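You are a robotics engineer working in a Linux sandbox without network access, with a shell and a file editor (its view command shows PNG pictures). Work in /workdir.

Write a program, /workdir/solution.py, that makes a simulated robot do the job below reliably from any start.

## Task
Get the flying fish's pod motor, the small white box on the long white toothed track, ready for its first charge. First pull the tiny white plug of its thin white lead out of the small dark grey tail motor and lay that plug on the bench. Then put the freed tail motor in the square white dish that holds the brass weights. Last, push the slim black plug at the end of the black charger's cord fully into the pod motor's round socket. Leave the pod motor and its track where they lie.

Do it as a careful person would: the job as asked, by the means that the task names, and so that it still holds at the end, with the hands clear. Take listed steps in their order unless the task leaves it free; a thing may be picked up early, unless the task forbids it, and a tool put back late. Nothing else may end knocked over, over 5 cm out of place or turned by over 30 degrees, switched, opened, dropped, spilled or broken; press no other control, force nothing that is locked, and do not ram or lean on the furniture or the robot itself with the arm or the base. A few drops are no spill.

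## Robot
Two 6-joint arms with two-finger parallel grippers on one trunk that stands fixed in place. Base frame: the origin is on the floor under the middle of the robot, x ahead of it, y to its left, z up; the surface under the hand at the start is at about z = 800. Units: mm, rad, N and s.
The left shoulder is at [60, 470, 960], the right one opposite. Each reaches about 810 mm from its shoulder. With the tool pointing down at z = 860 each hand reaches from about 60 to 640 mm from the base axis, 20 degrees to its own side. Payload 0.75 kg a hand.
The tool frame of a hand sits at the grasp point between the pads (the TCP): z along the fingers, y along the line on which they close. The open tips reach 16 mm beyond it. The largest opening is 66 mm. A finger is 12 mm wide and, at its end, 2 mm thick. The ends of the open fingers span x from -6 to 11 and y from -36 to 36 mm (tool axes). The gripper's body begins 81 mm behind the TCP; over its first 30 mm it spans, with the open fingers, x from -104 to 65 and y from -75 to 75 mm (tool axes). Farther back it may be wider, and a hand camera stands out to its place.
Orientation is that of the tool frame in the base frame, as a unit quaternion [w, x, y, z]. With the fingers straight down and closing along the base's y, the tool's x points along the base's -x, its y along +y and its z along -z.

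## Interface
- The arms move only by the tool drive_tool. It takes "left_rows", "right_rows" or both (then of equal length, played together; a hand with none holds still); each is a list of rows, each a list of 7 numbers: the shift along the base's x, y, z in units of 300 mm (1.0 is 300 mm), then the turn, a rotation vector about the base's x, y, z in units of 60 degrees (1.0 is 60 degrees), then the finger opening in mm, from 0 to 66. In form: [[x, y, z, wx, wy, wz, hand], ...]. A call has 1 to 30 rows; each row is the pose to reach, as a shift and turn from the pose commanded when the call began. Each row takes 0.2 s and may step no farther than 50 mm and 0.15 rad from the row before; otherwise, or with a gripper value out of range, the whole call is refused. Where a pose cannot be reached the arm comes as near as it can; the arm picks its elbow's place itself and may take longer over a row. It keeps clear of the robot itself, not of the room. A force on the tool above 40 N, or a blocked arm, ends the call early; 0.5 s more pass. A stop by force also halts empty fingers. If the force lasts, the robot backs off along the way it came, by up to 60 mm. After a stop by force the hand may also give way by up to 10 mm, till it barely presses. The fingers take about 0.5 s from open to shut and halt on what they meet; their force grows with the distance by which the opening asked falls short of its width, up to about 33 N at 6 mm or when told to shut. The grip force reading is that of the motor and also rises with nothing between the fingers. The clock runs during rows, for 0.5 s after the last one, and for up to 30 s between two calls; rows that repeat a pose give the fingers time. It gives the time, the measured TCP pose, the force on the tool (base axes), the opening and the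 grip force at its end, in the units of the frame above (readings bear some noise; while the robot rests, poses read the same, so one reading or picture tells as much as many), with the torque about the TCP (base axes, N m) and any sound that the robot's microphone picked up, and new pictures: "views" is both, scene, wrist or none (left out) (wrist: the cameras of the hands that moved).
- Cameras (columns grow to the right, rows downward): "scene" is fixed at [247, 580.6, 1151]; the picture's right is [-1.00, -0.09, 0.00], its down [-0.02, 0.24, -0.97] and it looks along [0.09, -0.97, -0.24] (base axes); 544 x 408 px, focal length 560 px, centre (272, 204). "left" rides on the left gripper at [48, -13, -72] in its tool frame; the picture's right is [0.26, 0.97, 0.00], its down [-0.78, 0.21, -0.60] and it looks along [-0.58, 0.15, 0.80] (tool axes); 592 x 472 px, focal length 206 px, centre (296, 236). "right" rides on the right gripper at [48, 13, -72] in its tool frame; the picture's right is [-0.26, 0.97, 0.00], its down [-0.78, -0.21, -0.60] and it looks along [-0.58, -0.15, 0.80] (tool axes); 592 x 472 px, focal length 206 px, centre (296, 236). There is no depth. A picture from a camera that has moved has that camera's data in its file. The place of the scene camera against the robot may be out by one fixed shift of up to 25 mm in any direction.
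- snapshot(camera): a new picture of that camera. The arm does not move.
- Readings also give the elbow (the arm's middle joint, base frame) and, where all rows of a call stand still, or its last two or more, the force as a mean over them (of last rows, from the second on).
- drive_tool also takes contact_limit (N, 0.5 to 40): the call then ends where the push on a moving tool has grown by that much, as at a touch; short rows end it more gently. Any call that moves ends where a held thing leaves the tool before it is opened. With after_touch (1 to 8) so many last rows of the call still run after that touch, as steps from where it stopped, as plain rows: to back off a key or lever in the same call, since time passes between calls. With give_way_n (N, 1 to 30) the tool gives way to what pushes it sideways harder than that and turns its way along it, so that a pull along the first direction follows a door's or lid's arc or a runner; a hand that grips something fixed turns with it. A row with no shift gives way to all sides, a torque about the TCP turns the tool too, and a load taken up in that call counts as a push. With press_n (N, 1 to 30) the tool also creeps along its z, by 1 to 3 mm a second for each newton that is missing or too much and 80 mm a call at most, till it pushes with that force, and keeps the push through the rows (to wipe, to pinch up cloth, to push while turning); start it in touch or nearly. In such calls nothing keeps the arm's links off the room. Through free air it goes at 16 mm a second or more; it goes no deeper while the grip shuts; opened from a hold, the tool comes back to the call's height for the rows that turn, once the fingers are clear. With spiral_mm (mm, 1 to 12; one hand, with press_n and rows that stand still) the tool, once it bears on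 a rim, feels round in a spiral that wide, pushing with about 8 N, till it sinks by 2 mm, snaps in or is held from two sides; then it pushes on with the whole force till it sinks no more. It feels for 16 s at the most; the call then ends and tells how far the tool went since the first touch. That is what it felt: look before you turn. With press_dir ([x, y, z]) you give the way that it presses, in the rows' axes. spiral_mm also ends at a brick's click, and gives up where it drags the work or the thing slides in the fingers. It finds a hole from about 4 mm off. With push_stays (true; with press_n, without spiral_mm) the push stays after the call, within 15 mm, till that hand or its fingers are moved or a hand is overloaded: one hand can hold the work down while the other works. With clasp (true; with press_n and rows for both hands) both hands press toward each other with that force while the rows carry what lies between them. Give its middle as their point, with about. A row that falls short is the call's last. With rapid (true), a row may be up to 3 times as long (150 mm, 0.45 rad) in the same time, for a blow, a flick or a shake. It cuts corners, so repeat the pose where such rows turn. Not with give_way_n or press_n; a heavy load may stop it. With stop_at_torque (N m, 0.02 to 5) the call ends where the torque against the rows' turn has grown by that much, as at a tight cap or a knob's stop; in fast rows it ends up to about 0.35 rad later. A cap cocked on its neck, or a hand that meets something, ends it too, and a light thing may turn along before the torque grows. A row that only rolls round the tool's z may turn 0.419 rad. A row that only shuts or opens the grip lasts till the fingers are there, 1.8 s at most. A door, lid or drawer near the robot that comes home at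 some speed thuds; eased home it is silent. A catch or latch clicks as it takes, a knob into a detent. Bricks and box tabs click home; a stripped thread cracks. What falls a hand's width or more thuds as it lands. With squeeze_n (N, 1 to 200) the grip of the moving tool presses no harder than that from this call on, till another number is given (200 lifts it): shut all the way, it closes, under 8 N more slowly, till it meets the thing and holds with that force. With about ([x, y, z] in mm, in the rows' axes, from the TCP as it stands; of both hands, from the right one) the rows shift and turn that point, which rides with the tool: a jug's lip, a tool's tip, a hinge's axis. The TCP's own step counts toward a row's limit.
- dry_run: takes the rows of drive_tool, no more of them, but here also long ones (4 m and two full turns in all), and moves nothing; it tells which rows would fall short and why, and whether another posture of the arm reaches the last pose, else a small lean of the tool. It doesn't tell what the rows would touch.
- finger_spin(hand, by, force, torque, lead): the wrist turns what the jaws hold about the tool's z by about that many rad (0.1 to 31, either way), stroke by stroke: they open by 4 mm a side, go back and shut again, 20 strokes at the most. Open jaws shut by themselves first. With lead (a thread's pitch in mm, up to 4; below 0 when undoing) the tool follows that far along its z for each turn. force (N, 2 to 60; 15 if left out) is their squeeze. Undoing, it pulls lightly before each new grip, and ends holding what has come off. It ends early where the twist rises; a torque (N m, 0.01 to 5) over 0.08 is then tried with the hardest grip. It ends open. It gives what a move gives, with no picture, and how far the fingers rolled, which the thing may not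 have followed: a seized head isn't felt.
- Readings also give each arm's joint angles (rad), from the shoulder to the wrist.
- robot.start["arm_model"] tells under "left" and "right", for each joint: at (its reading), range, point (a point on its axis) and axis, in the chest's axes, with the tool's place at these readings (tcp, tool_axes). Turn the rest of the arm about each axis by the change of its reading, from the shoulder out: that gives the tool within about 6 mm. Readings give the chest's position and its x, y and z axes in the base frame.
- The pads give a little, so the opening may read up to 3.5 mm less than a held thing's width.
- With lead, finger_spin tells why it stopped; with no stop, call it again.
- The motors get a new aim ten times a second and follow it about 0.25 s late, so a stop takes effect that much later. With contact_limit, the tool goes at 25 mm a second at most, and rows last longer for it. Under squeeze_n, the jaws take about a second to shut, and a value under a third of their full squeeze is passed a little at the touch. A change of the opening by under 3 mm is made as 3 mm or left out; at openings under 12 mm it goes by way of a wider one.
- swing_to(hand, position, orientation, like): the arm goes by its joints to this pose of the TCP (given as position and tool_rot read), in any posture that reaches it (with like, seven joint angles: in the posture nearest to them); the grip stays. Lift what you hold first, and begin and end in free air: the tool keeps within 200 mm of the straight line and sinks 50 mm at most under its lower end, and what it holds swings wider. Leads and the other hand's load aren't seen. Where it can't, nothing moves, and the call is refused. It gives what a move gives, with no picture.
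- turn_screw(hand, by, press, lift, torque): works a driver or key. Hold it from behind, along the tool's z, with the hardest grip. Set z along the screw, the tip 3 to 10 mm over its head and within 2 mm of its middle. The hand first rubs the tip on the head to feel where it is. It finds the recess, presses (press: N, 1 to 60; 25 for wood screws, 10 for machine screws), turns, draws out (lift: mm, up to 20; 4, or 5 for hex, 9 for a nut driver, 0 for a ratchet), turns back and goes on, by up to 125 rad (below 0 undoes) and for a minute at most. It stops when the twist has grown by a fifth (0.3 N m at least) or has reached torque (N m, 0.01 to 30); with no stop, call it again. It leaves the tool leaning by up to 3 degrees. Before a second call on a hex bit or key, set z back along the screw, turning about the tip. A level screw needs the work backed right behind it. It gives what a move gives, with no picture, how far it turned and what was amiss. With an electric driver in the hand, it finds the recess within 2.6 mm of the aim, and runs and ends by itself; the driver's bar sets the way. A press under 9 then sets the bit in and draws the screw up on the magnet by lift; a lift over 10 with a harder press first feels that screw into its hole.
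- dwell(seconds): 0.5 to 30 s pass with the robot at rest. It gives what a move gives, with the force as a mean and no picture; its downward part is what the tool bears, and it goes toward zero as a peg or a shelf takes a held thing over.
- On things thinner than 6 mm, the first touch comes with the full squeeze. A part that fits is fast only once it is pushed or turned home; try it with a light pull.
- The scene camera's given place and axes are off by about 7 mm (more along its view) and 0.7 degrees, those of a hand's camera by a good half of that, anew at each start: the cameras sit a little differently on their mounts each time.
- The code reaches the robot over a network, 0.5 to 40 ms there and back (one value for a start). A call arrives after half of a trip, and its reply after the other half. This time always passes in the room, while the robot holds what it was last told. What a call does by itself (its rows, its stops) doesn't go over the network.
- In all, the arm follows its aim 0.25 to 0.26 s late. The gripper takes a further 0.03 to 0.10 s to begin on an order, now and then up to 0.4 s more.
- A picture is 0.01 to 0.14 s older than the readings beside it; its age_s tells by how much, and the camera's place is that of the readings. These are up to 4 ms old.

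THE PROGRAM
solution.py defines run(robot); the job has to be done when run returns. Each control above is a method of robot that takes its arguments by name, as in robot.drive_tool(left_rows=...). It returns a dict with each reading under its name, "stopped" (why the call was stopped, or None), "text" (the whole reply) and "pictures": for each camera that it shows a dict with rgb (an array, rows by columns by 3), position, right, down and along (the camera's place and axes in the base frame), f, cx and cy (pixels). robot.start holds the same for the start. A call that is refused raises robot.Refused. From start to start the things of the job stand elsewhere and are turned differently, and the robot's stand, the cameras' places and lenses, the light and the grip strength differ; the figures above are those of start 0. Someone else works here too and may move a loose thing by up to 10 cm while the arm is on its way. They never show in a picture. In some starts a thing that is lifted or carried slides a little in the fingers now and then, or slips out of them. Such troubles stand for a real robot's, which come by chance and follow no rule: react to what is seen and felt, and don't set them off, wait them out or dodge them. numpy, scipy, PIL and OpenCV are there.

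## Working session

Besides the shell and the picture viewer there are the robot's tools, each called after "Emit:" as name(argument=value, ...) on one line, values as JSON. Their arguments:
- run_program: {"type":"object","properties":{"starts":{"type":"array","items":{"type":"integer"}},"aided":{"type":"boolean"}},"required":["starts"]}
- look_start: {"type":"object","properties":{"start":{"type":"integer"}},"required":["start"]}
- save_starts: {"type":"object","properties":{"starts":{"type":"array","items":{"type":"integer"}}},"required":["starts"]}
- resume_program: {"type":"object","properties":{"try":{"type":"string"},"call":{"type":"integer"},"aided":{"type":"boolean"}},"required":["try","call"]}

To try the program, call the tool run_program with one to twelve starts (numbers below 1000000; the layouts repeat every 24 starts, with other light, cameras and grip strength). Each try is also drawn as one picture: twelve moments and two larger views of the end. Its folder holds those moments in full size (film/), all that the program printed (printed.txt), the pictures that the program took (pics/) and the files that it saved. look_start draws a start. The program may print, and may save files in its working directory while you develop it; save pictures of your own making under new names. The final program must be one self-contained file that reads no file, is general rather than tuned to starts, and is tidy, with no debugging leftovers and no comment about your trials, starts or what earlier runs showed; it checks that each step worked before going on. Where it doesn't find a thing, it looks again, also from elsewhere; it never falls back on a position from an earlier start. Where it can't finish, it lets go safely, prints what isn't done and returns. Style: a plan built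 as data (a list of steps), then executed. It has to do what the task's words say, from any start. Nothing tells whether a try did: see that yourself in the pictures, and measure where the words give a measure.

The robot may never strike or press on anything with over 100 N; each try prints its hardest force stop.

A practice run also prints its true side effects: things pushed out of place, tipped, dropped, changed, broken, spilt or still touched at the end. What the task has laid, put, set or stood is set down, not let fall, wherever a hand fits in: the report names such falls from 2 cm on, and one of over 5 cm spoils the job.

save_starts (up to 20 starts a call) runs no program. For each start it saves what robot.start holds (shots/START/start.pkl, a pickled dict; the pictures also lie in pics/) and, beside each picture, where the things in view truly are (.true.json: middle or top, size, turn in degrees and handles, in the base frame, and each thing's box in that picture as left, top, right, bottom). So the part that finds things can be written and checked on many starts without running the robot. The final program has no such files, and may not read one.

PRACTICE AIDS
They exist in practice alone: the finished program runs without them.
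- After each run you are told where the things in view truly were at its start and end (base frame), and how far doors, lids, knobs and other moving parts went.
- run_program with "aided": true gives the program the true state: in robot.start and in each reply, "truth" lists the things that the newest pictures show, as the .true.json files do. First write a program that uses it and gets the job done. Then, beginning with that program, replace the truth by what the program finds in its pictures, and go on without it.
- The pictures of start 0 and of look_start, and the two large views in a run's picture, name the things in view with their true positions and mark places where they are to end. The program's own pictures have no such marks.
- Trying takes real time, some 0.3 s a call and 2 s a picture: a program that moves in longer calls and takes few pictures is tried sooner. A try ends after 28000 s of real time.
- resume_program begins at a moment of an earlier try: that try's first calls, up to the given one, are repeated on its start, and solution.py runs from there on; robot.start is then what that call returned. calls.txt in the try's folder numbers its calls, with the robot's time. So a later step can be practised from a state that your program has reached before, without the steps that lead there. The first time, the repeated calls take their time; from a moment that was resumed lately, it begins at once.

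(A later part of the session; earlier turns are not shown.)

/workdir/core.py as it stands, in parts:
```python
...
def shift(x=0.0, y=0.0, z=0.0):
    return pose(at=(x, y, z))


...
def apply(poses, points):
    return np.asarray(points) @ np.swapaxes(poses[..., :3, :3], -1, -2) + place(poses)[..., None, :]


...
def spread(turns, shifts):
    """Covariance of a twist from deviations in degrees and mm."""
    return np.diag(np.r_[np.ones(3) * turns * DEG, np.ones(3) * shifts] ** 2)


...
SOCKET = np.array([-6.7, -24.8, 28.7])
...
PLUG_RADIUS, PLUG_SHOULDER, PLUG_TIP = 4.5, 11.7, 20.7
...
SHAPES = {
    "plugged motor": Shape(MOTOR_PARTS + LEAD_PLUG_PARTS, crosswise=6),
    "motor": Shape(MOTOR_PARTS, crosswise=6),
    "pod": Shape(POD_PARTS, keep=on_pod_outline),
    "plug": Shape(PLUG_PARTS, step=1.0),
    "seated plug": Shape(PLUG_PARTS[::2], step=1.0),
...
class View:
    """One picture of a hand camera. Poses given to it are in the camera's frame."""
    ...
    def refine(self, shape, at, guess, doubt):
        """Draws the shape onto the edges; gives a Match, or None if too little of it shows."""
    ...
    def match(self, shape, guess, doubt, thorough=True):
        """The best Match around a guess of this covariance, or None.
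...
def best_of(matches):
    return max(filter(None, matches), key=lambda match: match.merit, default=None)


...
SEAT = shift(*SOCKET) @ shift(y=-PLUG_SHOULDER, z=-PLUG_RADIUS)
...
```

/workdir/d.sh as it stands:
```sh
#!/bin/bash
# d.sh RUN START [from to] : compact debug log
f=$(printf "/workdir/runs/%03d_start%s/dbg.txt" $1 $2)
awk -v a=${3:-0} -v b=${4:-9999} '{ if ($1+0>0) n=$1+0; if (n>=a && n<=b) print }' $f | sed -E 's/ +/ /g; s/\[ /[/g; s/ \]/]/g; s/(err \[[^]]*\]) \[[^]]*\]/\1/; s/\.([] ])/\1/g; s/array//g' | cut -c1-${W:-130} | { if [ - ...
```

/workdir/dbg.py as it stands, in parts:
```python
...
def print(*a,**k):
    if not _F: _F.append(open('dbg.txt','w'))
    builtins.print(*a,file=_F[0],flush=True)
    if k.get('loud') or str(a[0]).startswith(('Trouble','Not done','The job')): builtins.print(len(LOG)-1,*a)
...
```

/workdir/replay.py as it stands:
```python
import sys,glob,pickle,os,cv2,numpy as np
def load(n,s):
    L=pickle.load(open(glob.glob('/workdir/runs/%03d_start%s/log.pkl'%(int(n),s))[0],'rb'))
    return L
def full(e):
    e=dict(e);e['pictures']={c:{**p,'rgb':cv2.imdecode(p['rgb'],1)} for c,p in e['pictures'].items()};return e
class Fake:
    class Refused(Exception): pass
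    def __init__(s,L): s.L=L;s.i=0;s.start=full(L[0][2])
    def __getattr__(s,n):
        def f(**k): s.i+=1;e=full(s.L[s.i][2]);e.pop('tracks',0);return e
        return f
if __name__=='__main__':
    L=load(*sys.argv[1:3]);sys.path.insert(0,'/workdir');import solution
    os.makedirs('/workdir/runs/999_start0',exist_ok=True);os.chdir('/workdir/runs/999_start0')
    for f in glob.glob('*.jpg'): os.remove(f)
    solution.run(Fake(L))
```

```bash
cd /workdir; W=150 ./d.sh 28 56 | sed -n '/== connect/,$p' | sed -n '10,125p'
```

```text
174 look r | char d124 q0.75 s1.00 e0.2/0.0 m0
175 mv r n5 t319 [372 -260.9 805.4] err [0.6 -0.3 0.8] F [4 0 6] w 30.0
176 look r | char d108 q0.71 s1.00 e0.4/0.1 m0
177 mv r n1 t321 [372 -261.2 803.5] err [-0.1 -0.1 -0.1] F [5 -1 6] w 30.0
178 mv r n1 t322 [371.9 -261.2 802.5] err [-0.1 -0.2 1.4] F [-15 -4 10] w 29.5
179 mv r n2 t323 [372.2 -261 802.4] err [0.2 0 3.7] F [-12 -7 16] w 28.5
180 mv r n3 t324 [372.5 -261 802.3] err [0.5 0 6.1] F [-11 -10 20] w 27.9
181 mv r n1 t325 [372 -261 802.5] err [-0.5 0 0.2] F [-9 -2 6] w 29.4
182 fingers r 0 -> 7.8 23.9 [372.3 -260.9 802.5] F [-5 -3 6]
183 look r | char d105 q0.67 s0.52 e0.3/0.5 m0
184 mv r n3 t329 [370.2 -259.9 832] err [-2.2 1 -0.2] F [-2 1 -11] w 7.8
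185 mv r n2 t330 [365.3 -224.1 829.3] err [-0.1 -1.3 -2.8] F [-12 -6 4] w 7.8
186 mv r n3 t331 [353.7 -165.6 830.6] err [-1.4 0.1 -1.5] F [-11 -8 3] w 7.8
187 mv r n2 t332 [346.9 -120 831.1] err [0.5 -2 -1] F [-10 -10 3] w 7.8
188 look r | pod d170 q0.79 s0.61 e1.8/1.2 m2 | char d105 q0.74 s0.50 e0.3/1.1 m0
189 mv l n28 t340 [346.4 18.2 875.6] err [-5.2 4 -19.4] F [4 -2 6] w 58.2
190 mv l n3 t341 [353.5 15.4 897.4] err [1.9 1.2 2.4] F [9 -10 -4] w 58.2
191 mv l n2 t342 [352.8 16.2 864.3] err [1.1 2 0.9] F [2 1 5] w 58.2
192 look l | pod d177 q0.89 s1.00 e6.0/1.3 m2
193 mv l n4 t345 [351.6 1.8 837.8] err [0.5 3.5 -1.4] F [-9 12 4] w 58.2
194 look l | pod d148 q0.88 s1.00 e0.8/0.2 m0
195 mv l n2 t347 [351.7 -2.2 839.4] err [0.6 -0.6 0.2] F [-11 14 1] w 58.2
196 look l | pod d148 q0.88 s1.00 e0.3/0.1 m0
197 mv l n4 t350 [352.2 -10 826.1] err [1.2 0.4 0.2] F [-11 15 2] w 58.2
198 mv l n1 t351 [351.1 -10.5 825] err [0.1 -0 -0.8] F [-12 15 2] w 58.2
199 look l | pod d133 q0.87 s1.00 e0.6/0.1 m0
200 fingers l 0 -> 29.0 24.6 [351.2 -11.9 825.8] F [-5 8 2]
201 look l | pod d133 q0.88 s0.92 e0.8/0.1 m0
202 mv r n12 t358 [344.6 -83.5 827.7] err [-0.9 -0.9 -2.5] F [-10 -10 3] w 7.7
203 mv r n1 t359 [346 -83.4 827.5] err [0.5 -0.7 -2.6] F [-2 -3 -8] w 7.7
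204 mv r n1 t360 [345 -81.4 830.4] err [-0.5 1.2 0.2] F [12 10 -6] w 7.7
205 look r | pod d148 q0.79 s0.64 e1.0/0.3 m1 | char d106 q0.74 s0.50 e0.4/0.4 m0
206 look l | pod d132 q0.89 s0.87 e0.4/0.1 m0 | char d133 q0.61 s0.56 e1.0/1.6 m1
 REL [-0.5 -11.9 1] [-1.9 0.3 -0.2]
== enter_socket t 361.5
207 mv r n3 t363 [345.9 -74.2 831.8] err [0.7 1 2.4] F [2 1 5] w 7.7
208 mv r n1 t364 [344.6 -74.4 830] err [-0.7 0.8 0.6] F [1 3 5] w 7.7
209 look r | pod d145 q0.79 s0.69 e0.4/0.2 m0 | char d106 q0.67 s0.51 e0.4/0.3 m0
210 look l | pod d133 q0.88 s0.83 e0.4/0.1 m0 | char d131 q0.71 s0.58 e0.7/0.3 m1
 REL [-1.4 -6 0.7] [0.1 0.2 0.1]
211 mv r n3 t368 [343.5 -73.6 825.4] err [-1.7 -1.2 -3] F [-10 -11 5] w 7.7
212 mv r n3 t369 [346.4 -70.7 828.4] err [1.2 1.7 -0] F [-1 -0 -5] w 7.7
213 mv r n2 t371 [344.7 -71.4 827.7] err [-0.5 1 -0.8] F [10 11 -7] w 7.7
214 mv r n1 t372 [344.2 -72.4 827.7] err [-1 0 -0.7] F [7 8 -8] w 7.7
215 mv r n1 t372 [345.9 -73 828] err [0.7 -0.6 -0.4] F [10 8 -7] w 7.7
216 look r | pod d143 q0.79 s0.68 e0.4/0.1 m0 | char d106 q0.67 s0.51 e0.4/0.2 m0
217 look l | pod d132 q0.88 s0.81 e0.4/0.1 m1 | char d130 q0.60 s0.56 e0.3/0.4 m0
 REL [0.7 -3.5 -0.1] [-0.3 -0.2 -0]
218 mv r n10 t378 [345.3 -66.1 827.3] err [0.1 -2.5 -0.9] F [-11 -13 3] w 7.5
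219 look r | pod d139 q0.77 s0.61 e0.2/0.3 m0 | char d106 q0.57 s0.49 e1.6/0.4 m2
220 look l | pod d133 q0.88 s0.79 e0.3/0.1 m0 | char d128 q0.46 s0.51 e0.9/1.1 m1
 REL [-0.1 2.1 -0.2] [1.2 -0.1 0.3]
 -> [-0.1 2.1 -0.2]
== push_home t 379.6
== push t 379.6
221 mv l n1 t382 [351.8 -12.7 825.3] err [0.6 0.4 -0.1] F [-0 4 4] w 29.0
221 mv r n5 t382 [345.9 -60.5 826.7] err [0.7 -3.6 -1] F [-10 -18 4] w 7.7
222 mv l n1 t383 [352 -12.5 825.2] err [0.8 0.6 -0.2] F [1 1 6] w 29.0
222 mv r n2 t383 [346.3 -58.4 826.2] err [1 -1.5 -1.4] F [-4 -14 5] w 7.7
223 mv l n1 t384 [352 -12.4 825.1] err [0.8 0.7 -0.3] F [6 -2 5] w 29.0
223 mv r n2 t384 [346.1 -57.9 826.1] err [0.8 -1 -1.6] F [13 2 0] w 7.8
224 mv l n1 t385 [352 -12.4 825.2] err [0.8 0.7 -0.2] F [4 0 5] w 29.0
224 mv r n2 t385 [346 -57.9 826.2] err [0.7 -1 -1.5] F [10 -2 -4] w 7.8
225 mv l n1 t386 [351.9 -12.4 825.3] err [0.7 0.7 -0.1] F [2 5 5] w 29.0
225 mv r n1 t386 [346 -57.3 826.4] err [0.7 -0.5 -1.3] F [8 -2 -7] w 7.8
226 mv l n1 t387 [351.5 -12.7 825.3] err [-0.4 -0.3 0] F [-4 4 4] w 29.0
226 mv r n1 t387 [345.6 -57.7 826.5] err [-0.4 -0.3 0.1] F [2 -1 -7] w 7.8
227 look r | pod d135 q0.79 s0.57 e0.6/0.1 m0 | char d105 q0.33 s0.51 e0.5/0.6 m0 X
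228 look r | char d105 q0.47 s0.65 e8.0/0.9 m22 | pod d135 q0.74 s0.63 e0.1/0.1 m0
229 look l | pod d133 q0.88 s0.76 e0.2/0.1 m0 | char d128 q0.16 s0.69 e1.5/3.2 m1 X
 REL [3.6 11.5 -7.4] [-0 0.7 0]
 -> False
== enter_socket t 390.1
230 mv r n7 t393 [341.9 -73 834.1] err [0.1 2.6 -1.2] F [11 12 -7] w 7.8
231 mv r n1 t394 [340.2 -77.9 833.4] err [-1.6 -2.3 -1.9] F [12 12 -7] w 7.8
232 mv r n2 t395 [339.4 -77.9 832.8] err [-2.4 -2.2 -2.5] F [-11 -10 3] w 7.8
233 mv r n2 t396 [341 -76.1 834.7] err [-0.8 -0.5 -0.6] F [-9 -10 3] w 7.8
234 look r | pod d149 q0.78 s0.70 e2.9/0.4 m5 | char d111 q0.46 s0.66 e1.8/2.4 m1
235 look l | pod d132 q0.88 s0.81 e2.1/0.2 m6 | char d128 q0.38 s0.69 e1.2/3.0 m1 X
 REL [2.6 -3.9 2.9] [2.1 -0.2 -0.3]
236 mv r n3 t400 [338.5 -74 833] err [-1.9 -0.4 0.2] F [-10 -11 0] w 7.8
237 mv r n2 t401 [339.2 -73.6 832] err [-1.1 -0.1 -0.7] F [-9 -11 3] w 7.8
238 mv r n1 t402 [342.3 -73.3 833.2] err [2 0.3 0.5] F [2 2 -6] w 7.8
239 mv r n2 t403 [340.9 -73.2 832.7] err [0.5 0.3 -0.1] F [12 11 -6] w 7.8
240 look r | pod d145 q0.77 s0.67 e0.6/0.2 m0 | char d110 q0.46 s0.65 e0.6/0.1 m0
241 look l | pod d133 q0.89 s0.81 e0.3/0.1 m0 | char d130 q0.32 s0.66 e2.5/0.2 m8 X
 REL [-0.1 -3.1 0.6] [0.1 0.1 -0.1]
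242 mv r n10 t408 [340 -65.6 832.1] err [-0.1 -1.1 -0.1] F [-9 -12 2] w 7.7
243 look r | pod d141 q0.81 s0.61 e0.3/0.2 m0 | char d109 q0.45 s0.63 e1.3/1.4 m1
244 look l | pod d133 q0.88 s0.79 e0.3/0.1 m0 | char d124 q0.41 s0.61 e6.4/0.9 m11
 REL [1.9 4.9 5.9] [-2 -0.3 0.6]
 -> [1.9 4.9 5.9]
== enter_socket t 410.2
245 mv r n5 t412 [339 -76.5 824.7] err [-0 -0.1 -2.2] F [12 12 -6] w 7.7
246 look r | pod d140 q0.74 s0.63 e0.8/0.3 m0 | char d103 q0.52 s0.62 e1.0/0.3 m1
247 look l | pod d133 q0.89 s0.81 e0.2/0.1 m0 | char d133 q0.27 s0.64 e0.3/1.0 m0 X
 REL [-1 -5.7 -0.9] [0 0.5 -0.4]
248 mv r n2 t416 [338.5 -75.2 825.1] err [-0.2 -1 0.4] F [-9 -11 5] w 7.7
249 mv r n1 t417 [339 -74.2 825.6] err [0.3 -0.1 0.9] F [-8 -10 2] w 7.7
250 look r | pod d139 q0.77 s0.64 e0.2/0.1 m0 | char d103 q0.44 s0.61 e0.3/0.3 m0
251 look l | pod d133 q0.89 s0.81 e0.2/0.1 m0 | char d130 q0.34 s0.57 e2.5/2.2 m5 X
 REL [-0.7 -2.9 -0.3] [-0.2 -0.2 0.5]
252 mv r n9 t422 [338.1 -65.6 823.5] err [-0.9 -0.6 -1.2] F [-10 -12 3] w 7.7
253 look r | pod d134 q0.80 s0.58 e0.3/0.2 m0 | char d103 q0.47 s0.60 e2.3/0.3 m3
254 look l | pod d133 q0.88 s0.79 e0.2/0.1 m0 | char d129 q0.30 s0.47 e3.0/2.8 m5 X
 REL [-1.3 3.7 -2.2] [0.2 0.1 0.3]
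 -> [-1.3 3.7 -2.2]
== enter_socket t 423.8
255 mv r n4 t426 [338.8 -74.7 825] err [-1 0.1 -2.2] F [10 12 -8] w 7.7
256 mv r n1 t427 [338.2 -75.7 827] err [-1.6 -0.9 -0.2] F [3 3 -8] w 7.7
257 mv r n1 t428 [341.3 -75.1 828] err [1.5 -0.4 0.8] F [2 2 -7] w 7.7
258 mv r n1 t429 [340.1 -72.9 829.3] err [0.3 1.9 2.1] F [-4 -4 4] w 7.7
259 mv r n1 t430 [339.2 -73.1 827] err [-0.6 1.6 -0.2] F [2 4 4] w 7.7
260 mv r n1 t431 [339.5 -76.1 825.5] err [-0.3 -1.3 -1.7] F [6 8 -8] w 7.7
261 mv r n1 t432 [341.1 -74.5 826.8] err [1.3 0.3 -0.4] F [12 11 -5] w 7.7
262 look r | pod d140 q0.76 s0.69 e0.4/0.1 m0 | char d103 q0.51 s0.62 e0.6/0.1 m0
```

```bash
cd /workdir; cat sh.py zp.py | head -40; python3 sh.py 28 56 216,219,227,228,234,243,246,262
```

```text
import sys,glob
from mont import *
d=glob.glob('runs/%03d_start%s'%(int(sys.argv[1]),sys.argv[2]))[0];F=sorted(glob.glob(d+'/o*.jpg'))
if len(sys.argv)>3:
    a=sys.argv[3]
    if '-' in a: lo,hi=map(int,a.split('-'));F=[f for f in F if lo<=int(f[-7:-4])<=hi]
    else: F=[f for f in F if int(f[-7:-4]) in map(int,a.split(','))]
n=len(F);c=2 if n<=4 else 3 if n<=9 else 4
mont(F[:16],c,'v/a.png',min(1,1600/c/800))
import sys
from zm import *
run,start=sys.argv[1:3];ids=tuple(map(int,sys.argv[3].split(',')));ims=[]
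for i,v,t in views(run,start,'charger plug',ids):
    o=crop(v,t['at'],SHAPES['plug'] if len(sys.argv)<5 else None,48,4,c=(0,10,4.5),gam=.55);cv2.putText(o,'%d%s q%.2f'%(i,t['side'][0],t['q']),(4,20),0,.7,(0,255,255),2);ims.append(o)
tile(ims,4)
```

View /workdir/v/a.png

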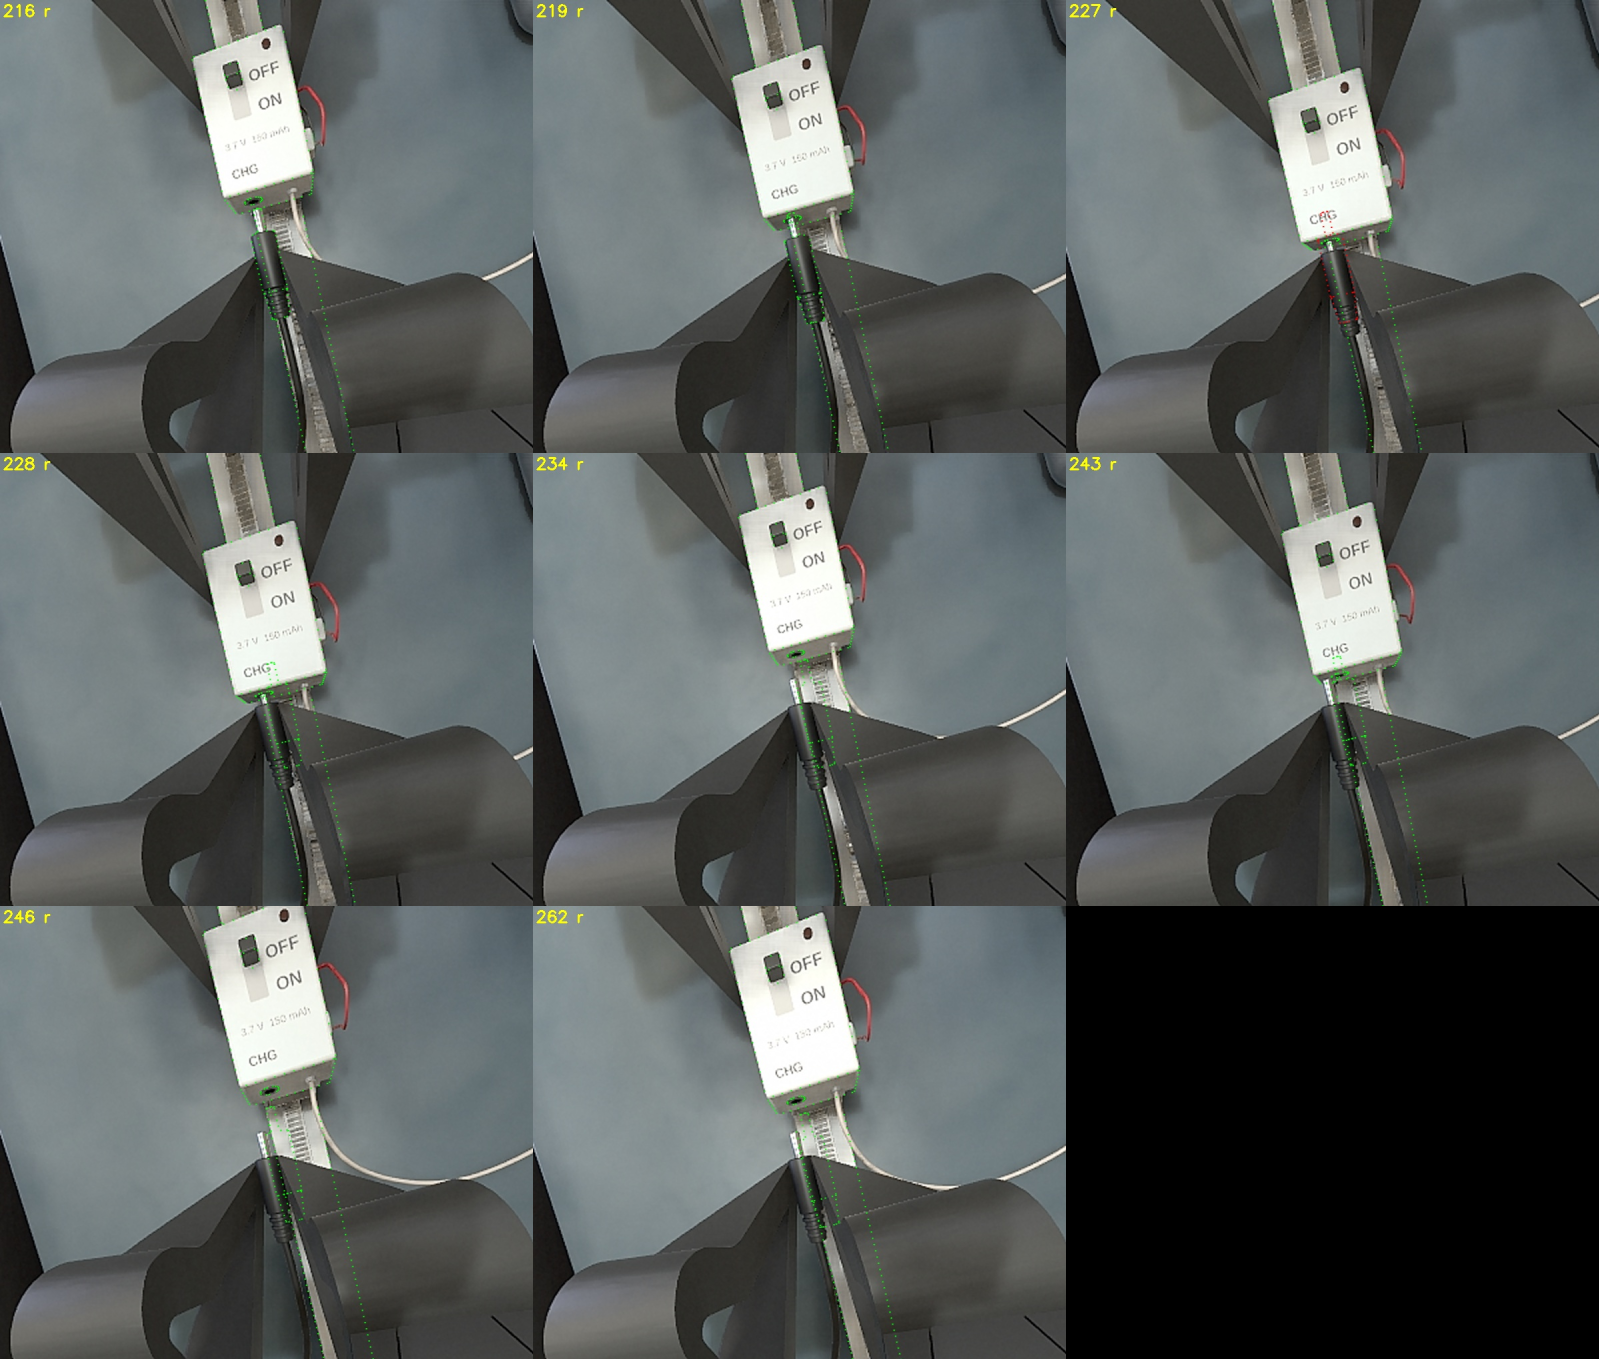

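```bash
cd /workdir; W=150 ./d.sh 28 56 | sed -n '/Trouble/,$p' | grep -E -A14 '== push t' | tail -60; for r in 23 24 25 28; do for d in runs/0${r}_start*; do s=${d##*start}; echo -n "$r/$s grip $(grep 'fingers r 0' $d/dbg.txt | tail -1 | awk '{print $7}') : "; W=150 ./d.sh $r $s | sed -n '/== push t/,$p' | grep -A2 'snap' | grep ' mv r' | head -1 | sed -E 's/.*err/err/'; done; done
```

```text
== push t 700.8
 ! 458 None ['heard: snap']
458 mv l n1 t703 [354.8 -10 824.9] err [1 0.9 -0] F [0 2 3] w 29.0
458 mv r n5 t703 [348 -59.7 826.6] err [0.9 -2 -0.3] F [-11 -17 3] w 8.1
459 mv l n1 t704 [354.8 -10 824.9] err [1 0.9 -0] F [1 6 3] w 29.0
459 mv r n2 t704 [348.3 -58.8 826.3] err [1.2 -1.2 -0.6] F [-13 -20 6] w 8.1
460 mv l n1 t705 [354.8 -10 824.9] err [1 0.9 -0] F [-1 7 4] w 29.0
460 mv r n1 t705 [348.2 -58.8 826.4] err [1.1 -1.2 -0.5] F [14 7 -4] w 8.1
461 mv l n1 t706 [353.5 -10.8 824.8] err [-0.2 0.1 -0.1] F [2 5 6] w 29.0
461 mv r n1 t706 [346.5 -59.6 826.4] err [-0.7 -2 -0.4] F [5 -2 -7] w 8.1
462 mv l n1 t707 [353.3 -10.8 824.5] err [-0.4 0.1 -0.4] F [6 -2 6] w 29.0
462 mv r n2 t707 [346.3 -59.6 826.3] err [-0.8 -2 -0.6] F [-5 -16 3] w 8.1
463 mv l n1 t708 [353.3 -10.9 824.7] err [-0 -0.1 0.2] F [11 -10 6] w 29.0
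463 mv r n1 t708 [346.4 -59.7 826.5] err [0.2 -0 0.2] F [-12 -11 2] w 8.1
 -> True
23/10 grip 33.0 : err [-0.2 -0.8 0] F [-12 -18 4] w 8.0
23/11 grip 25.9 : err [0.7 -0.8 -1.2] F [-7 -13 4] w 7.6
23/12 grip 32.2 : err [1.1 -1.9 -0.7] F [-8 -13 6] w 7.9
23/13 grip 32.7 : err [0.3 -1 -0.7] F [-11 -17 6] w 7.8
23/8 grip 33.0 : err [0.6 -1 -0.2] F [-11 -19 6] w 7.8
23/9 grip 31.6 : err [1.2 -0.5 0.1] F [-10 -14 5] w 7.8
24/14 grip 32.9 : err [0.2 -1.3 -1.2] F [-9 -21 2] w 7.8
24/15 grip 33.2 : err [0.8 -2 0.2] F [-10 -16 3] w 7.8
24/16 grip 31.2 : err [0.4 -1.6 0.3] F [-15 -22 6] w 7.8
24/17 grip 33.1 : err [0.4 -1.2 0.1] F [-8 -13 5] w 7.4
24/18 grip 33.3 : err [1.1 -1.3 -0] F [-11 -17 7] w 7.8
24/19 grip 32.9 : err [2 -0.3 -0.8] F [-11 -21 5] w 7.6
24/20 grip  : 24/21 grip 29.0 : err [0.3 -1.9 -0.5] F [-10 -15 7] w 7.6
24/22 grip 32.6 : 24/23 grip 26.3 : err [0.9 -1.8 0.2] F [-12 -21 6] w 7.8
25/26 grip 27.8 : err [2.1 -1.6 -0.4] F [-12 -16 4] w 7.7
25/41 grip 27.4 : err [0.3 -2.3 -0.8] F [-10 -13 5] w 7.8
25/42 grip 31.1 : err [0.8 -1.6 -0.2] F [-11 -21 6] w 7.9
25/44 grip 22.2 : err [1.7 -0.8 -1.1] F [-1 -8 -5] w 7.6
25/45 grip 32.9 : err [-0.9 -1.9 -2.1] F [-0 -12 -9] w 7.6
25/46 grip 29.2 : err [1.1 -2.2 -0.1] F [-10 -20 7] w 7.8
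28/48 grip 32.8 : err [1.2 -1.6 -0.3] F [-4 -14 8] w 7.9
28/49 grip 33.1 : err [0.6 -0.3 -1.2] F [-4 -14 4] w 7.8
28/50 grip 28.4 : err [0.9 -2.9 0.1] F [-12 -17 3] w 7.8
28/51 grip 32.8 : err [1.7 -1.1 -0.8] F [-2 -11 8] w 8.0
28/52 grip 31.0 : err [0.7 -1.8 -0.3] F [-13 -20 4] w 7.8
28/53 grip 33.4 : err [0.6 -1.7 -0.1] F [-11 -18 8] w 7.8
28/54 grip 27.1 : err [1.1 -1.9 -0.9] F [-8 -17 5] w 7.8
28/55 grip 27.4 : err [1.6 -1.2 -0.4] F [-14 -21 7] w 7.8
28/56 grip 24.0 : err [0.9 -2 -0.3] F [-11 -17 3] w 8.1
28/57 grip 32.7 : err [-1.1 -1.1 -2.1] F [-7 -17 -7] w 7.8
28/58 grip 30.1 : err [1 -1.2 -0.5] F [-11 -18 5] w 7.8
28/59 grip 29.3 : err [1.1 -0.9 -1.1] F [-11 -21 3] w 7.8
```

```bash
cd /workdir; cat zm.py; W=150 ./d.sh 28 56 | sed -n '/Trouble/,$p' | grep -B7 -A3 'fingers r 0'; W=150 ./d.sh 28 56 | sed -n '/Trouble/,$p' | head -30
```

```text
import sys,pickle
from core import *
from replay import load,full
def views(run,start,name='tail motor',ids=None):
    L=load(str(run),str(start));out=[]
    for i,(n,kw,e) in enumerate(L):
        for t in e.get('tracks',[]):
            if t['name']==name and t['at'] is not None and (ids is None or i in ids):
                v=View(full(e)['pictures'][t['side']]);v.free=np.unpackbits(t['free'])[:v.grey.size].reshape(v.grey.shape).astype('f4');out.append((i,v,t))
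    return out
def crop(v,at,shape=None,half=70,z=5,c=(0,0,25),gam=.6):
    p=v.project(apply(at,[c]))[0].round().astype(int);x,y=np.clip(p-half,0,np.array(v.grey.shape[::-1])-2*half)
    o=cv2.resize(v.rgb[y:y+2*half,x:x+2*half,::-1],None,fx=z,fy=z,interpolation=cv2.INTER_CUBIC);o=(255*(np.clip(o,0,255)/255)**gam).astype('u1')
    if shape is not None:
        for q in v.edges(shape,at)[1]:
            if abs(q).max()<2000: cv2.circle(o,tuple((((q-(x,y)+.5)*z-.5)*8).round().astype(int).tolist()),6,(0,255,0),-1,cv2.LINE_AA,3)
    return o
def tile(ims,c,f='v/a.png'):
    ims=list(ims);ims+=[0*ims[0]]*(-len(ims)%c);cv2.imwrite(f,np.vstack([np.hstack(ims[i:i+c]) for i in range(0,len(ims),c)]))
if __name__=='__main__':
    V=views(17,0,ids=(14,18,22,27,31,35))
    tile([crop(v,t['at'],half=65) for i,v,t in V],3)
384 mv r n1 t606 [373.8 -262.1 805.7] err [0.4 -0.2 0.6] F [3 2 3] w 30.0
385 look r | char d108 q0.72 s1.00 e0.2/0.2 m0
386 mv r n1 t608 [372.4 -262.5 803.8] err [-1.1 -0.3 -0.3] F [1 -0 5] w 30.0
387 mv r n1 t609 [373.7 -262.2 802.7] err [0.2 -0 1.1] F [6 -0 6] w 30.0
388 mv r n2 t610 [374.2 -262.2 802.2] err [0.8 -0.1 3.2] F [0 -4 14] w 29.2
389 mv r n2 t611 [374.7 -262.2 802.1] err [1.2 -0.1 5.6] F [-11 -10 21] w 28.3
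390 mv r n1 t612 [374.7 -262.1 802.1] err [0 0.1 0] F [-2 -6 12] w 28.3
391 fingers r 0 -> 7.7 24.0 [375.9 -262.2 802.2] F [-4 -3 6]
392 look r | char d105 q0.65 s0.52 e0.3/0.1 m0
393 mv r n3 t616 [373.9 -262.6 828.4] err [-2.1 -0.4 -2.4] F [-2 -1 -10] w 7.7
394 mv r n2 t617 [368 -226.2 832.5] err [0 0 1.7] F [-10 -6 4] w 7.7
Trouble on the way to push the charger's plug into the pod motor's socket: the charger plug does not go into the socket
== clear_hands t 545.6
== put_back t 545.6
351 mv r n6 t548 [343.3 -75.2 824.1] err [2.8 2.1 2.7] F [10 11 -9] w 7.7
352 mv r n1 t550 [343.1 -75.5 824.2] err [-0.2 -0.3 0.1] F [9 10 -8] w 7.7
353 mv r n2 t551 [348.2 -113.3 818.3] err [0.1 0.6 1.2] F [11 10 -8] w 7.7
354 mv r n3 t552 [356.6 -170.7 820] err [1.5 1.3 3] F [11 8 -9] w 7.7
355 mv r n3 t554 [362.5 -228.7 818.3] err [0.2 1.3 1.3] F [11 6 -9] w 7.7
356 mv r n2 t555 [365.7 -259.2 816.8] err [-0.1 -0.1 -0.1] F [12 4 -9] w 7.7
357 mv r n1 t556 [366.5 -259.5 810.1] err [0.8 -0.4 1.1] F [-7 -3 5] w 7.7
358 mv r n5 t558 [368.5 -258.2 803.8] err [2.8 0.8 6.8] F [-8 -6 19] w 8.1
359 mv r n4 t559 [369.7 -257.4 803.4] err [4 1.7 9] F [-14 -8 24] w 8.1
360 mv r n1 t560 [369.9 -257.3 803.3] err [0.1 0.1 -0.1] F [-4 -5 9] w 8.1
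361 fingers r 21 -> 20.5 0.0 [372 -257.5 803.7] F [-3 -3 5]
362 mv r n5 t563 [370.5 -258.3 826] err [-1.5 -0.8 -2.7] F [-0 0 -10] w 21.1
363 mv r n3 t564 [367.7 -277.9 855.4] err [-1.7 1.5 1.4] F [14 5 -8] w 21.1
364 fingers r 21 -> 21.1 0.1 [367.4 -278 855.3] F [12 3 -8]
365 mv r n5 t567 [366.2 -279.1 877.2] err [-1.2 -1.1 -3.1] F [-1 0 -11] w 21.1
366 mv r n3 t569 [367.2 -302.2 906.6] err [1.7 -2.1 1.4] F [-1 1 -11] w 21.1
367 mv r n28 t575 [294.3 -279.2 985.3] err [-0.7 2.8 0.3] F [11 10 4] w 21.1
368 fingers l 41 -> 41.0 0.0 [350.9 -12.3 825.2] F [1 -1 1]
369 mv l n5 t579 [349.6 -12.1 846.8] err [-1.3 0.3 -3.3] F [-3 3 -9] w 41.0
370 mv l n3 t580 [349.7 8 876.2] err [-0.4 0.9 0] F [10 -12 -6] w 41.0
371 mv l n1 t581 [350.9 6 895.9] err [1.2 -2 0.9] F [-2 2 -10] w 41.0
372 mv l n27 t588 [289.1 277 992.8] err [-5.9 -5.1 7.8] F [8 -12 4] w 41.0
== survey t 587.5
== connect t 587.5
373 mv r n27 t594 [372.5 -283.2 892.6] err [-3 -0.5 -2.4] F [3 0 7] w 30.0
374 mv r n2 t595 [375.5 -282.4 845.1] err [0.1 0.3 2] F [4 0 7] w 30.0
375 look r | char d151 q0.76 s1.00 e7.7/2.9 m1
```

```bash
cd /workdir; cat replay.py; cat > t22.py <<'EOF'
import sys,glob,pickle,re
from core import *
from replay import load,full
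np.set_printoptions(precision=2,suppress=True,linewidth=200)
out=[]
for r in (23,24,25,26,27,28):
  for d in sorted(glob.glob('runs/%03d_start*'%r)):
    s=d.split('start')[1]
    try: L=load(str(r),s)
    except Exception as e: continue
    mode=None;ids={}
    last=None
    for l in open(d+'/dbg.txt'):
        if l.startswith('== '): 
            if mode=='enter_socket' and last and l.split()[1]=='push_home': ids[last]='fed'
            mode=l.split()[1]
        m=re.match(r'\s*(\d+) look ([rl])',l)
        if m and mode=='push' and m[2]=='r': ids[int(m[1])]='pushed'
        if m and mode=='check_connection': ids[int(m[1])]='check'
        if m and m[2]=='r': last=int(m[1])
    for i,kind in ids.items():
        e=L[i][2];T={t['name']:t for t in e.get('tracks',[])}
        if 'pod motor' not in T or not T['pod motor']['ok']: continue
        tp=T['pod motor'];t=T.get('charger plug',tp) if kind!='check' else tp
        out.append(dict(run=r,start=s,i=i,kind=kind,pic=full(e)['pictures'][tp['side']],free=t['free'],pod=tp['at'],podguess=tp['guess'],plug=t['at'],side=tp['side']))
pickle.dump(out,open('depth.pkl','wb'));print(collections.Counter(o['kind'] for o in out))
EOF
python3 t22.py
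```

```text
import sys,glob,pickle,os,cv2,numpy as np
def load(n,s):
    L=pickle.load(open(glob.glob('/workdir/runs/%03d_start%s/log.pkl'%(int(n),s))[0],'rb'))
    return L
def full(e):
    e=dict(e);e['pictures']={c:{**p,'rgb':cv2.imdecode(p['rgb'],1)} for c,p in e['pictures'].items()};return e
class Fake:
    class Refused(Exception): pass
    def __init__(s,L): s.L=L;s.i=0;s.start=full(L[0][2])
    def __getattr__(s,n):
        def f(**k): s.i+=1;e=full(s.L[s.i][2]);e.pop('tracks',0);return e
        return f
if __name__=='__main__':
    L=load(*sys.argv[1:3]);sys.path.insert(0,'/workdir');import solution
    os.makedirs('/workdir/runs/999_start0',exist_ok=True);os.chdir('/workdir/runs/999_start0')
    for f in glob.glob('*.jpg'): os.remove(f)
    solution.run(Fake(L))
Counter({'fed': 45, 'check': 43, 'pushed': 13})
```

```bash
cd /workdir; cat > t23.py <<'EOF'
import sys,pickle
from core import *
np.set_printoptions(precision=2,suppress=True,linewidth=200)
D=pickle.load(open('depth.pkl','rb'))
def getview(o):
    v=View(o['pic']);v.free=np.unpackbits(o['free'])[:v.grey.size].reshape(v.grey.shape).astype('f4');return v
def depth_of(v,pod,shape=SHAPES['seated plug']):
    seat=pod@SEAT;res=[]
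    for d in np.arange(-10,0.1,2):
        at=seat@shift(y=d);m=v.refine(shape,at,at,spread(1.5,(0.4,1.5,0.4)))
        res.append(m)
    return res
if __name__=='__main__':
  for kind in sys.argv[1:]:
    print(kind)
    for o in D:
        if o['kind']!=kind: continue
        v=getview(o);res=depth_of(v,o['pod']);b=best_of(res)
        dep=lambda m:apply(inv(o['pod'])@m.at,[(0,PLUG_TIP,4.5)])[0]-SOCKET
        tr=(apply(inv(o['pod'])@o['plug'],[(0,PLUG_TIP,4.5)])[0]-SOCKET)[1] if kind!='check' else 9
        print(o['run'],o['start'],o['i'],o['side'][0],'tr %.1f'%tr,'best %.1f q%.2f'%(dep(b)[1],b.quality) if b else None,' '.join('%.0f:%.0f'%(dep(m)[1],100*m.quality) if m else '-' for m in res))
EOF
python3 t23.py pushed check; python3 t23.py fed | cut -c1-40 | paste - - -
```

```text
pushed
23 10 199 r tr 0.1 best -0.6 q0.15 -1:15 -0:14 1:7 5:2 9:11 9:11
24 17 200 r tr 10.5 best -0.6 q0.18 -1:17 -1:18 1:7 6:6 8:12 9:12
24 17 208 r tr 8.5 best 8.5 q0.58 -2:52 -1:44 3:42 6:54 8:56 8:58
24 17 216 r tr 10.5 best 8.3 q0.62 -0:59 -0:58 3:48 5:48 8:62 8:62
28 56 227 r tr 10.3 best 5.1 q0.56 -0:29 1:32 5:56 5:56 5:54 10:30
28 56 228 r tr 11.7 best 5.0 q0.55 -0:31 1:33 5:55 5:55 5:54 10:30
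28 56 301 r tr 11.1 best -0.8 q0.64 -1:64 1:48 5:53 5:52 8:47 8:48
28 56 309 r tr 10.7 best -1.2 q0.57 -1:57 -1:55 3:23 5:16 8:25 8:24
28 56 330 r tr 10.8 best -1.3 q0.69 -1:69 1:55 3:51 6:55 8:53 8:55
28 56 338 r tr 10.9 best -0.8 q0.72 -1:72 -0:60 5:59 5:60 8:60 8:59
28 57 233 r tr 3.9 best 3.7 q0.56 -2:41 1:35 4:56 4:54 7:35 10:37
28 57 242 r tr 3.7 best 3.9 q0.55 -0:43 0:36 4:55 4:55 7:27 10:34
28 57 247 r tr 3.8 best 3.9 q0.60 -0:38 1:39 4:60 4:60 7:33 10:37
check
23 10 223 r tr 9.0 best 11.0 q0.59 -1:27 0:26 3:32 8:43 9:51 11:59
23 11 214 r tr 9.0 best 8.5 q0.71 -2:34 -0:32 2:41 8:68 8:71 8:71
23 12 245 r tr 9.0 best 7.8 q0.61 -2:31 1:35 4:42 7:58 8:61 10:60
23 13 219 r tr 9.0 best 8.8 q0.66 -2:34 2:40 3:41 8:60 8:64 9:66
23 8 215 r tr 9.0 best 8.9 q0.61 -1:27 -0:29 2:35 8:58 9:60 9:61
23 9 215 r tr 9.0 best 8.7 q0.65 -2:30 2:39 2:40 8:60 8:64 9:65
24 14 225 r tr 9.0 best 8.8 q0.66 -2:31 1:32 4:43 8:61 8:64 9:66
24 15 230 r tr 9.0 best 8.6 q0.69 -1:32 1:35 4:48 8:67 8:69 9:69
24 16 221 r tr 9.0 best 10.9 q0.55 -2:26 -1:21 3:26 8:44 8:47 11:55
24 17 225 r tr 9.0 best 4.5 q0.18 -1:12 0:10 4:17 4:18 8:13 9:13
24 17 228 l tr 9.0 best 1.4 q0.31 1:28 1:31 5:29 5:30 6:30 9:27
24 17 230 r tr 9.0 best 3.6 q0.14 -1:12 1:10 4:14 4:13 8:11 8:11
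24 17 232 l tr 9.0 best 1.2 q0.30 -0:24 1:30 4:27 5:30 6:29 9:25
24 17 412 r tr 9.0 best 8.8 q0.66 -2:32 1:30 2:38 8:61 8:65 9:66
24 18 261 r tr 9.0 best 8.8 q0.43 -1:27 0:24 3:31 7:37 8:42 9:43
24 19 205 r tr 9.0 best 8.7 q0.71 -1:37 0:36 2:45 7:65 9:71 9:71
24 21 297 r tr 9.0 best 9.0 q0.64 -1:31 -1:28 2:37 8:58 9:63 9:64
24 23 254 r tr 9.0 best 11.0 q0.60 -1:30 1:29 3:36 5:42 10:54 11:60
25 26 195 r tr 9.0 best 10.9 q0.55 -1:32 1:31 4:37 5:40 8:50 11:55
25 41 204 r tr 9.0 best 8.8 q0.61 -2:32 -0:32 4:45 8:57 8:61 9:61
25 42 235 r tr 9.0 best 10.9 q0.61 -1:33 1:32 3:38 7:47 8:54 11:61
25 44 220 r tr 9.0 best 8.6 q0.72 -2:37 -0:33 4:45 8:69 8:72 9:72
25 45 227 r tr 9.0 best 10.7 q0.66 -1:32 2:35 3:39 8:54 9:60 11:66
25 46 206 r tr 9.0 best 11.0 q0.60 -1:26 1:26 3:31 7:43 9:51 11:60
26 0 255 r tr 9.0 best 8.9 q0.59 -1:34 -1:33 2:37 8:52 9:58 9:59
26 3 275 r tr 9.0 best 9.1 q0.52 -1:33 -0:33 3:34 8:45 8:51 9:52
26 4 266 r tr 9.0 best 8.9 q0.61 -2:26 -0:26 5:40 8:57 9:60 9:61
27 0 252 r tr 9.0 best 8.9 q0.54 -1:29 -0:30 4:35 7:46 9:54 9:54
27 1 306 r tr 9.0 best 11.1 q0.61 -1:26 1:26 3:32 6:38 9:53 11:61
27 3 261 r tr 9.0 best 10.8 q0.56 -1:28 1:26 3:30 7:39 9:48 11:56
27 6 283 r tr 9.0 best 8.9 q0.52 -1:25 2:34 2:34 5:37 8:52 9:52
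28 48 210 r tr 9.0 best 10.9 q0.63 -1:27 2:30 3:32 6:41 11:61 11:63
28 49 222 r tr 9.0 best 10.6 q0.64 -2:29 -0:28 5:42 8:55 9:61 11:64
28 50 251 r tr 9.0 best 10.8 q0.57 -1:23 0:23 4:36 5:37 9:50 11:57
28 51 203 r tr 9.0 best 8.6 q0.69 -1:33 0:32 3:39 8:65 8:68 9:69
28 52 209 r tr 9.0 best 10.7 q0.63 -1:27 0:26 4:37 8:53 9:57 11:63
28 53 233 r tr 9.0 best 8.7 q0.70 -2:34 -1:35 4:48 8:66 9:70 9:70
28 54 199 r tr 9.0 best 8.8 q0.68 -2:36 -1:34 4:47 7:62 8:67 9:68
28 55 204 r tr 9.0 best 8.9 q0.53 -2:26 2:32 2:33 8:48 9:52 9:53
28 56 471 r tr 9.0 best 8.6 q0.70 -2:34 0:32 4:50 8:65 8:70 9:70
28 57 285 r tr 9.0 best 10.6 q0.63 -1:28 1:28 3:38 8:58 8:60 11:63
28 58 216 r tr 9.0 best 9.1 q0.61 -1:30 -1:29 4:39 8:53 9:59 9:61
28 59 258 r tr 9.0 best 9.3 q0.65 -1:34 1:36 4:44 8:60 8:64 9:65
fed	23 10 195 r tr -0.2 best -0.0 q0.22 -0:2	23 10 212 r tr 2.3 best 2.3 q0.60 -2:35 
23 11 202 r tr 2.3 best 2.3 q0.93 -1:42 	23 12 233 r tr 2.1 best 1.8 q0.61 -0:26 	23 13 208 r tr 2.1 best 2.2 q0.71 2:70 2
23 8 204 r tr 2.0 best 2.1 q0.68 -1:32 2	23 9 204 r tr 3.3 best 3.3 q0.68 -1:15 3	24 14 210 r tr 2.1 best 1.9 q0.72 -1:28 
24 15 215 r tr 2.1 best 2.1 q0.90 - 2:89	24 16 209 r tr 3.5 best 3.6 q0.63 - - 4:	24 17 192 r tr -0.3 best -0.2 q0.39 -0:3
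24 17 397 r tr 4.0 best 4.1 q0.62 0:39 2	24 18 246 r tr 1.9 best 1.9 q0.56 -1:16 	24 19 190 r tr 1.3 best 1.3 q0.77 1:77 1
24 21 282 r tr 2.2 best 2.1 q0.64 -1:24 	24 23 239 r tr 2.5 best 2.5 q0.80 - 2:80	25 26 180 r tr 3.0 best 2.9 q0.54 -2:15 
25 41 189 r tr 2.0 best 1.9 q0.75 2:75 2	25 42 220 r tr 2.0 best 2.0 q0.90 - 2:89	25 44 205 r tr 1.9 best 1.9 q0.70 2:70 2
25 45 212 r tr 2.0 best 1.9 q0.55 -2:21 	25 46 191 r tr 2.2 best 2.4 q0.78 - 2:76	26 0 240 r tr 1.9 best 1.8 q0.84 - 2:83 
26 3 260 r tr 2.8 best 2.9 q0.63 -1:34 3	26 4 251 r tr 2.9 best 3.0 q0.87 -1:37 3	27 0 237 r tr 1.9 best 1.9 q0.58 -1:26 2
27 1 291 r tr 2.1 best 2.1 q0.73 -1:21 2	27 3 246 r tr 2.0 best 2.2 q0.67 -1:25 2	27 6 268 r tr 3.0 best 3.0 q0.93 -1:42 3
28 48 195 r tr 1.9 best 1.9 q0.65 -0:13 	28 49 207 r tr 1.9 best 1.8 q0.83 -0:34 	28 50 236 r tr 1.9 best 1.9 q0.62 -0:38 
28 51 188 r tr 1.4 best 1.2 q0.69 1:68 1	28 52 194 r tr 2.7 best 2.6 q0.65 -0:26 	28 53 218 r tr 3.1 best 3.2 q0.75 -1:26 
28 54 184 r tr 1.7 best 1.7 q0.68 -1:25 	28 55 189 r tr 2.0 best 1.9 q0.55 -3:25 	28 56 219 r tr 2.1 best 1.8 q0.69 2:69 2
28 56 293 r tr 5.3 best 4.6 q0.58 -2:54 	28 56 322 r tr 3.8 best 1.2 q0.39 -1:36 	28 56 456 r tr 2.0 best 1.9 q0.67 0:42 2
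28 57 225 r tr 2.1 best 2.0 q0.70 -1:31 	28 57 270 r tr 1.7 best 1.8 q0.65 2:63 2	28 58 201 r tr 3.0 best 3.0 q0.62 -1:23 
28 59 243 r tr 1.6 best 1.6 q0.77 2:76 2		
```

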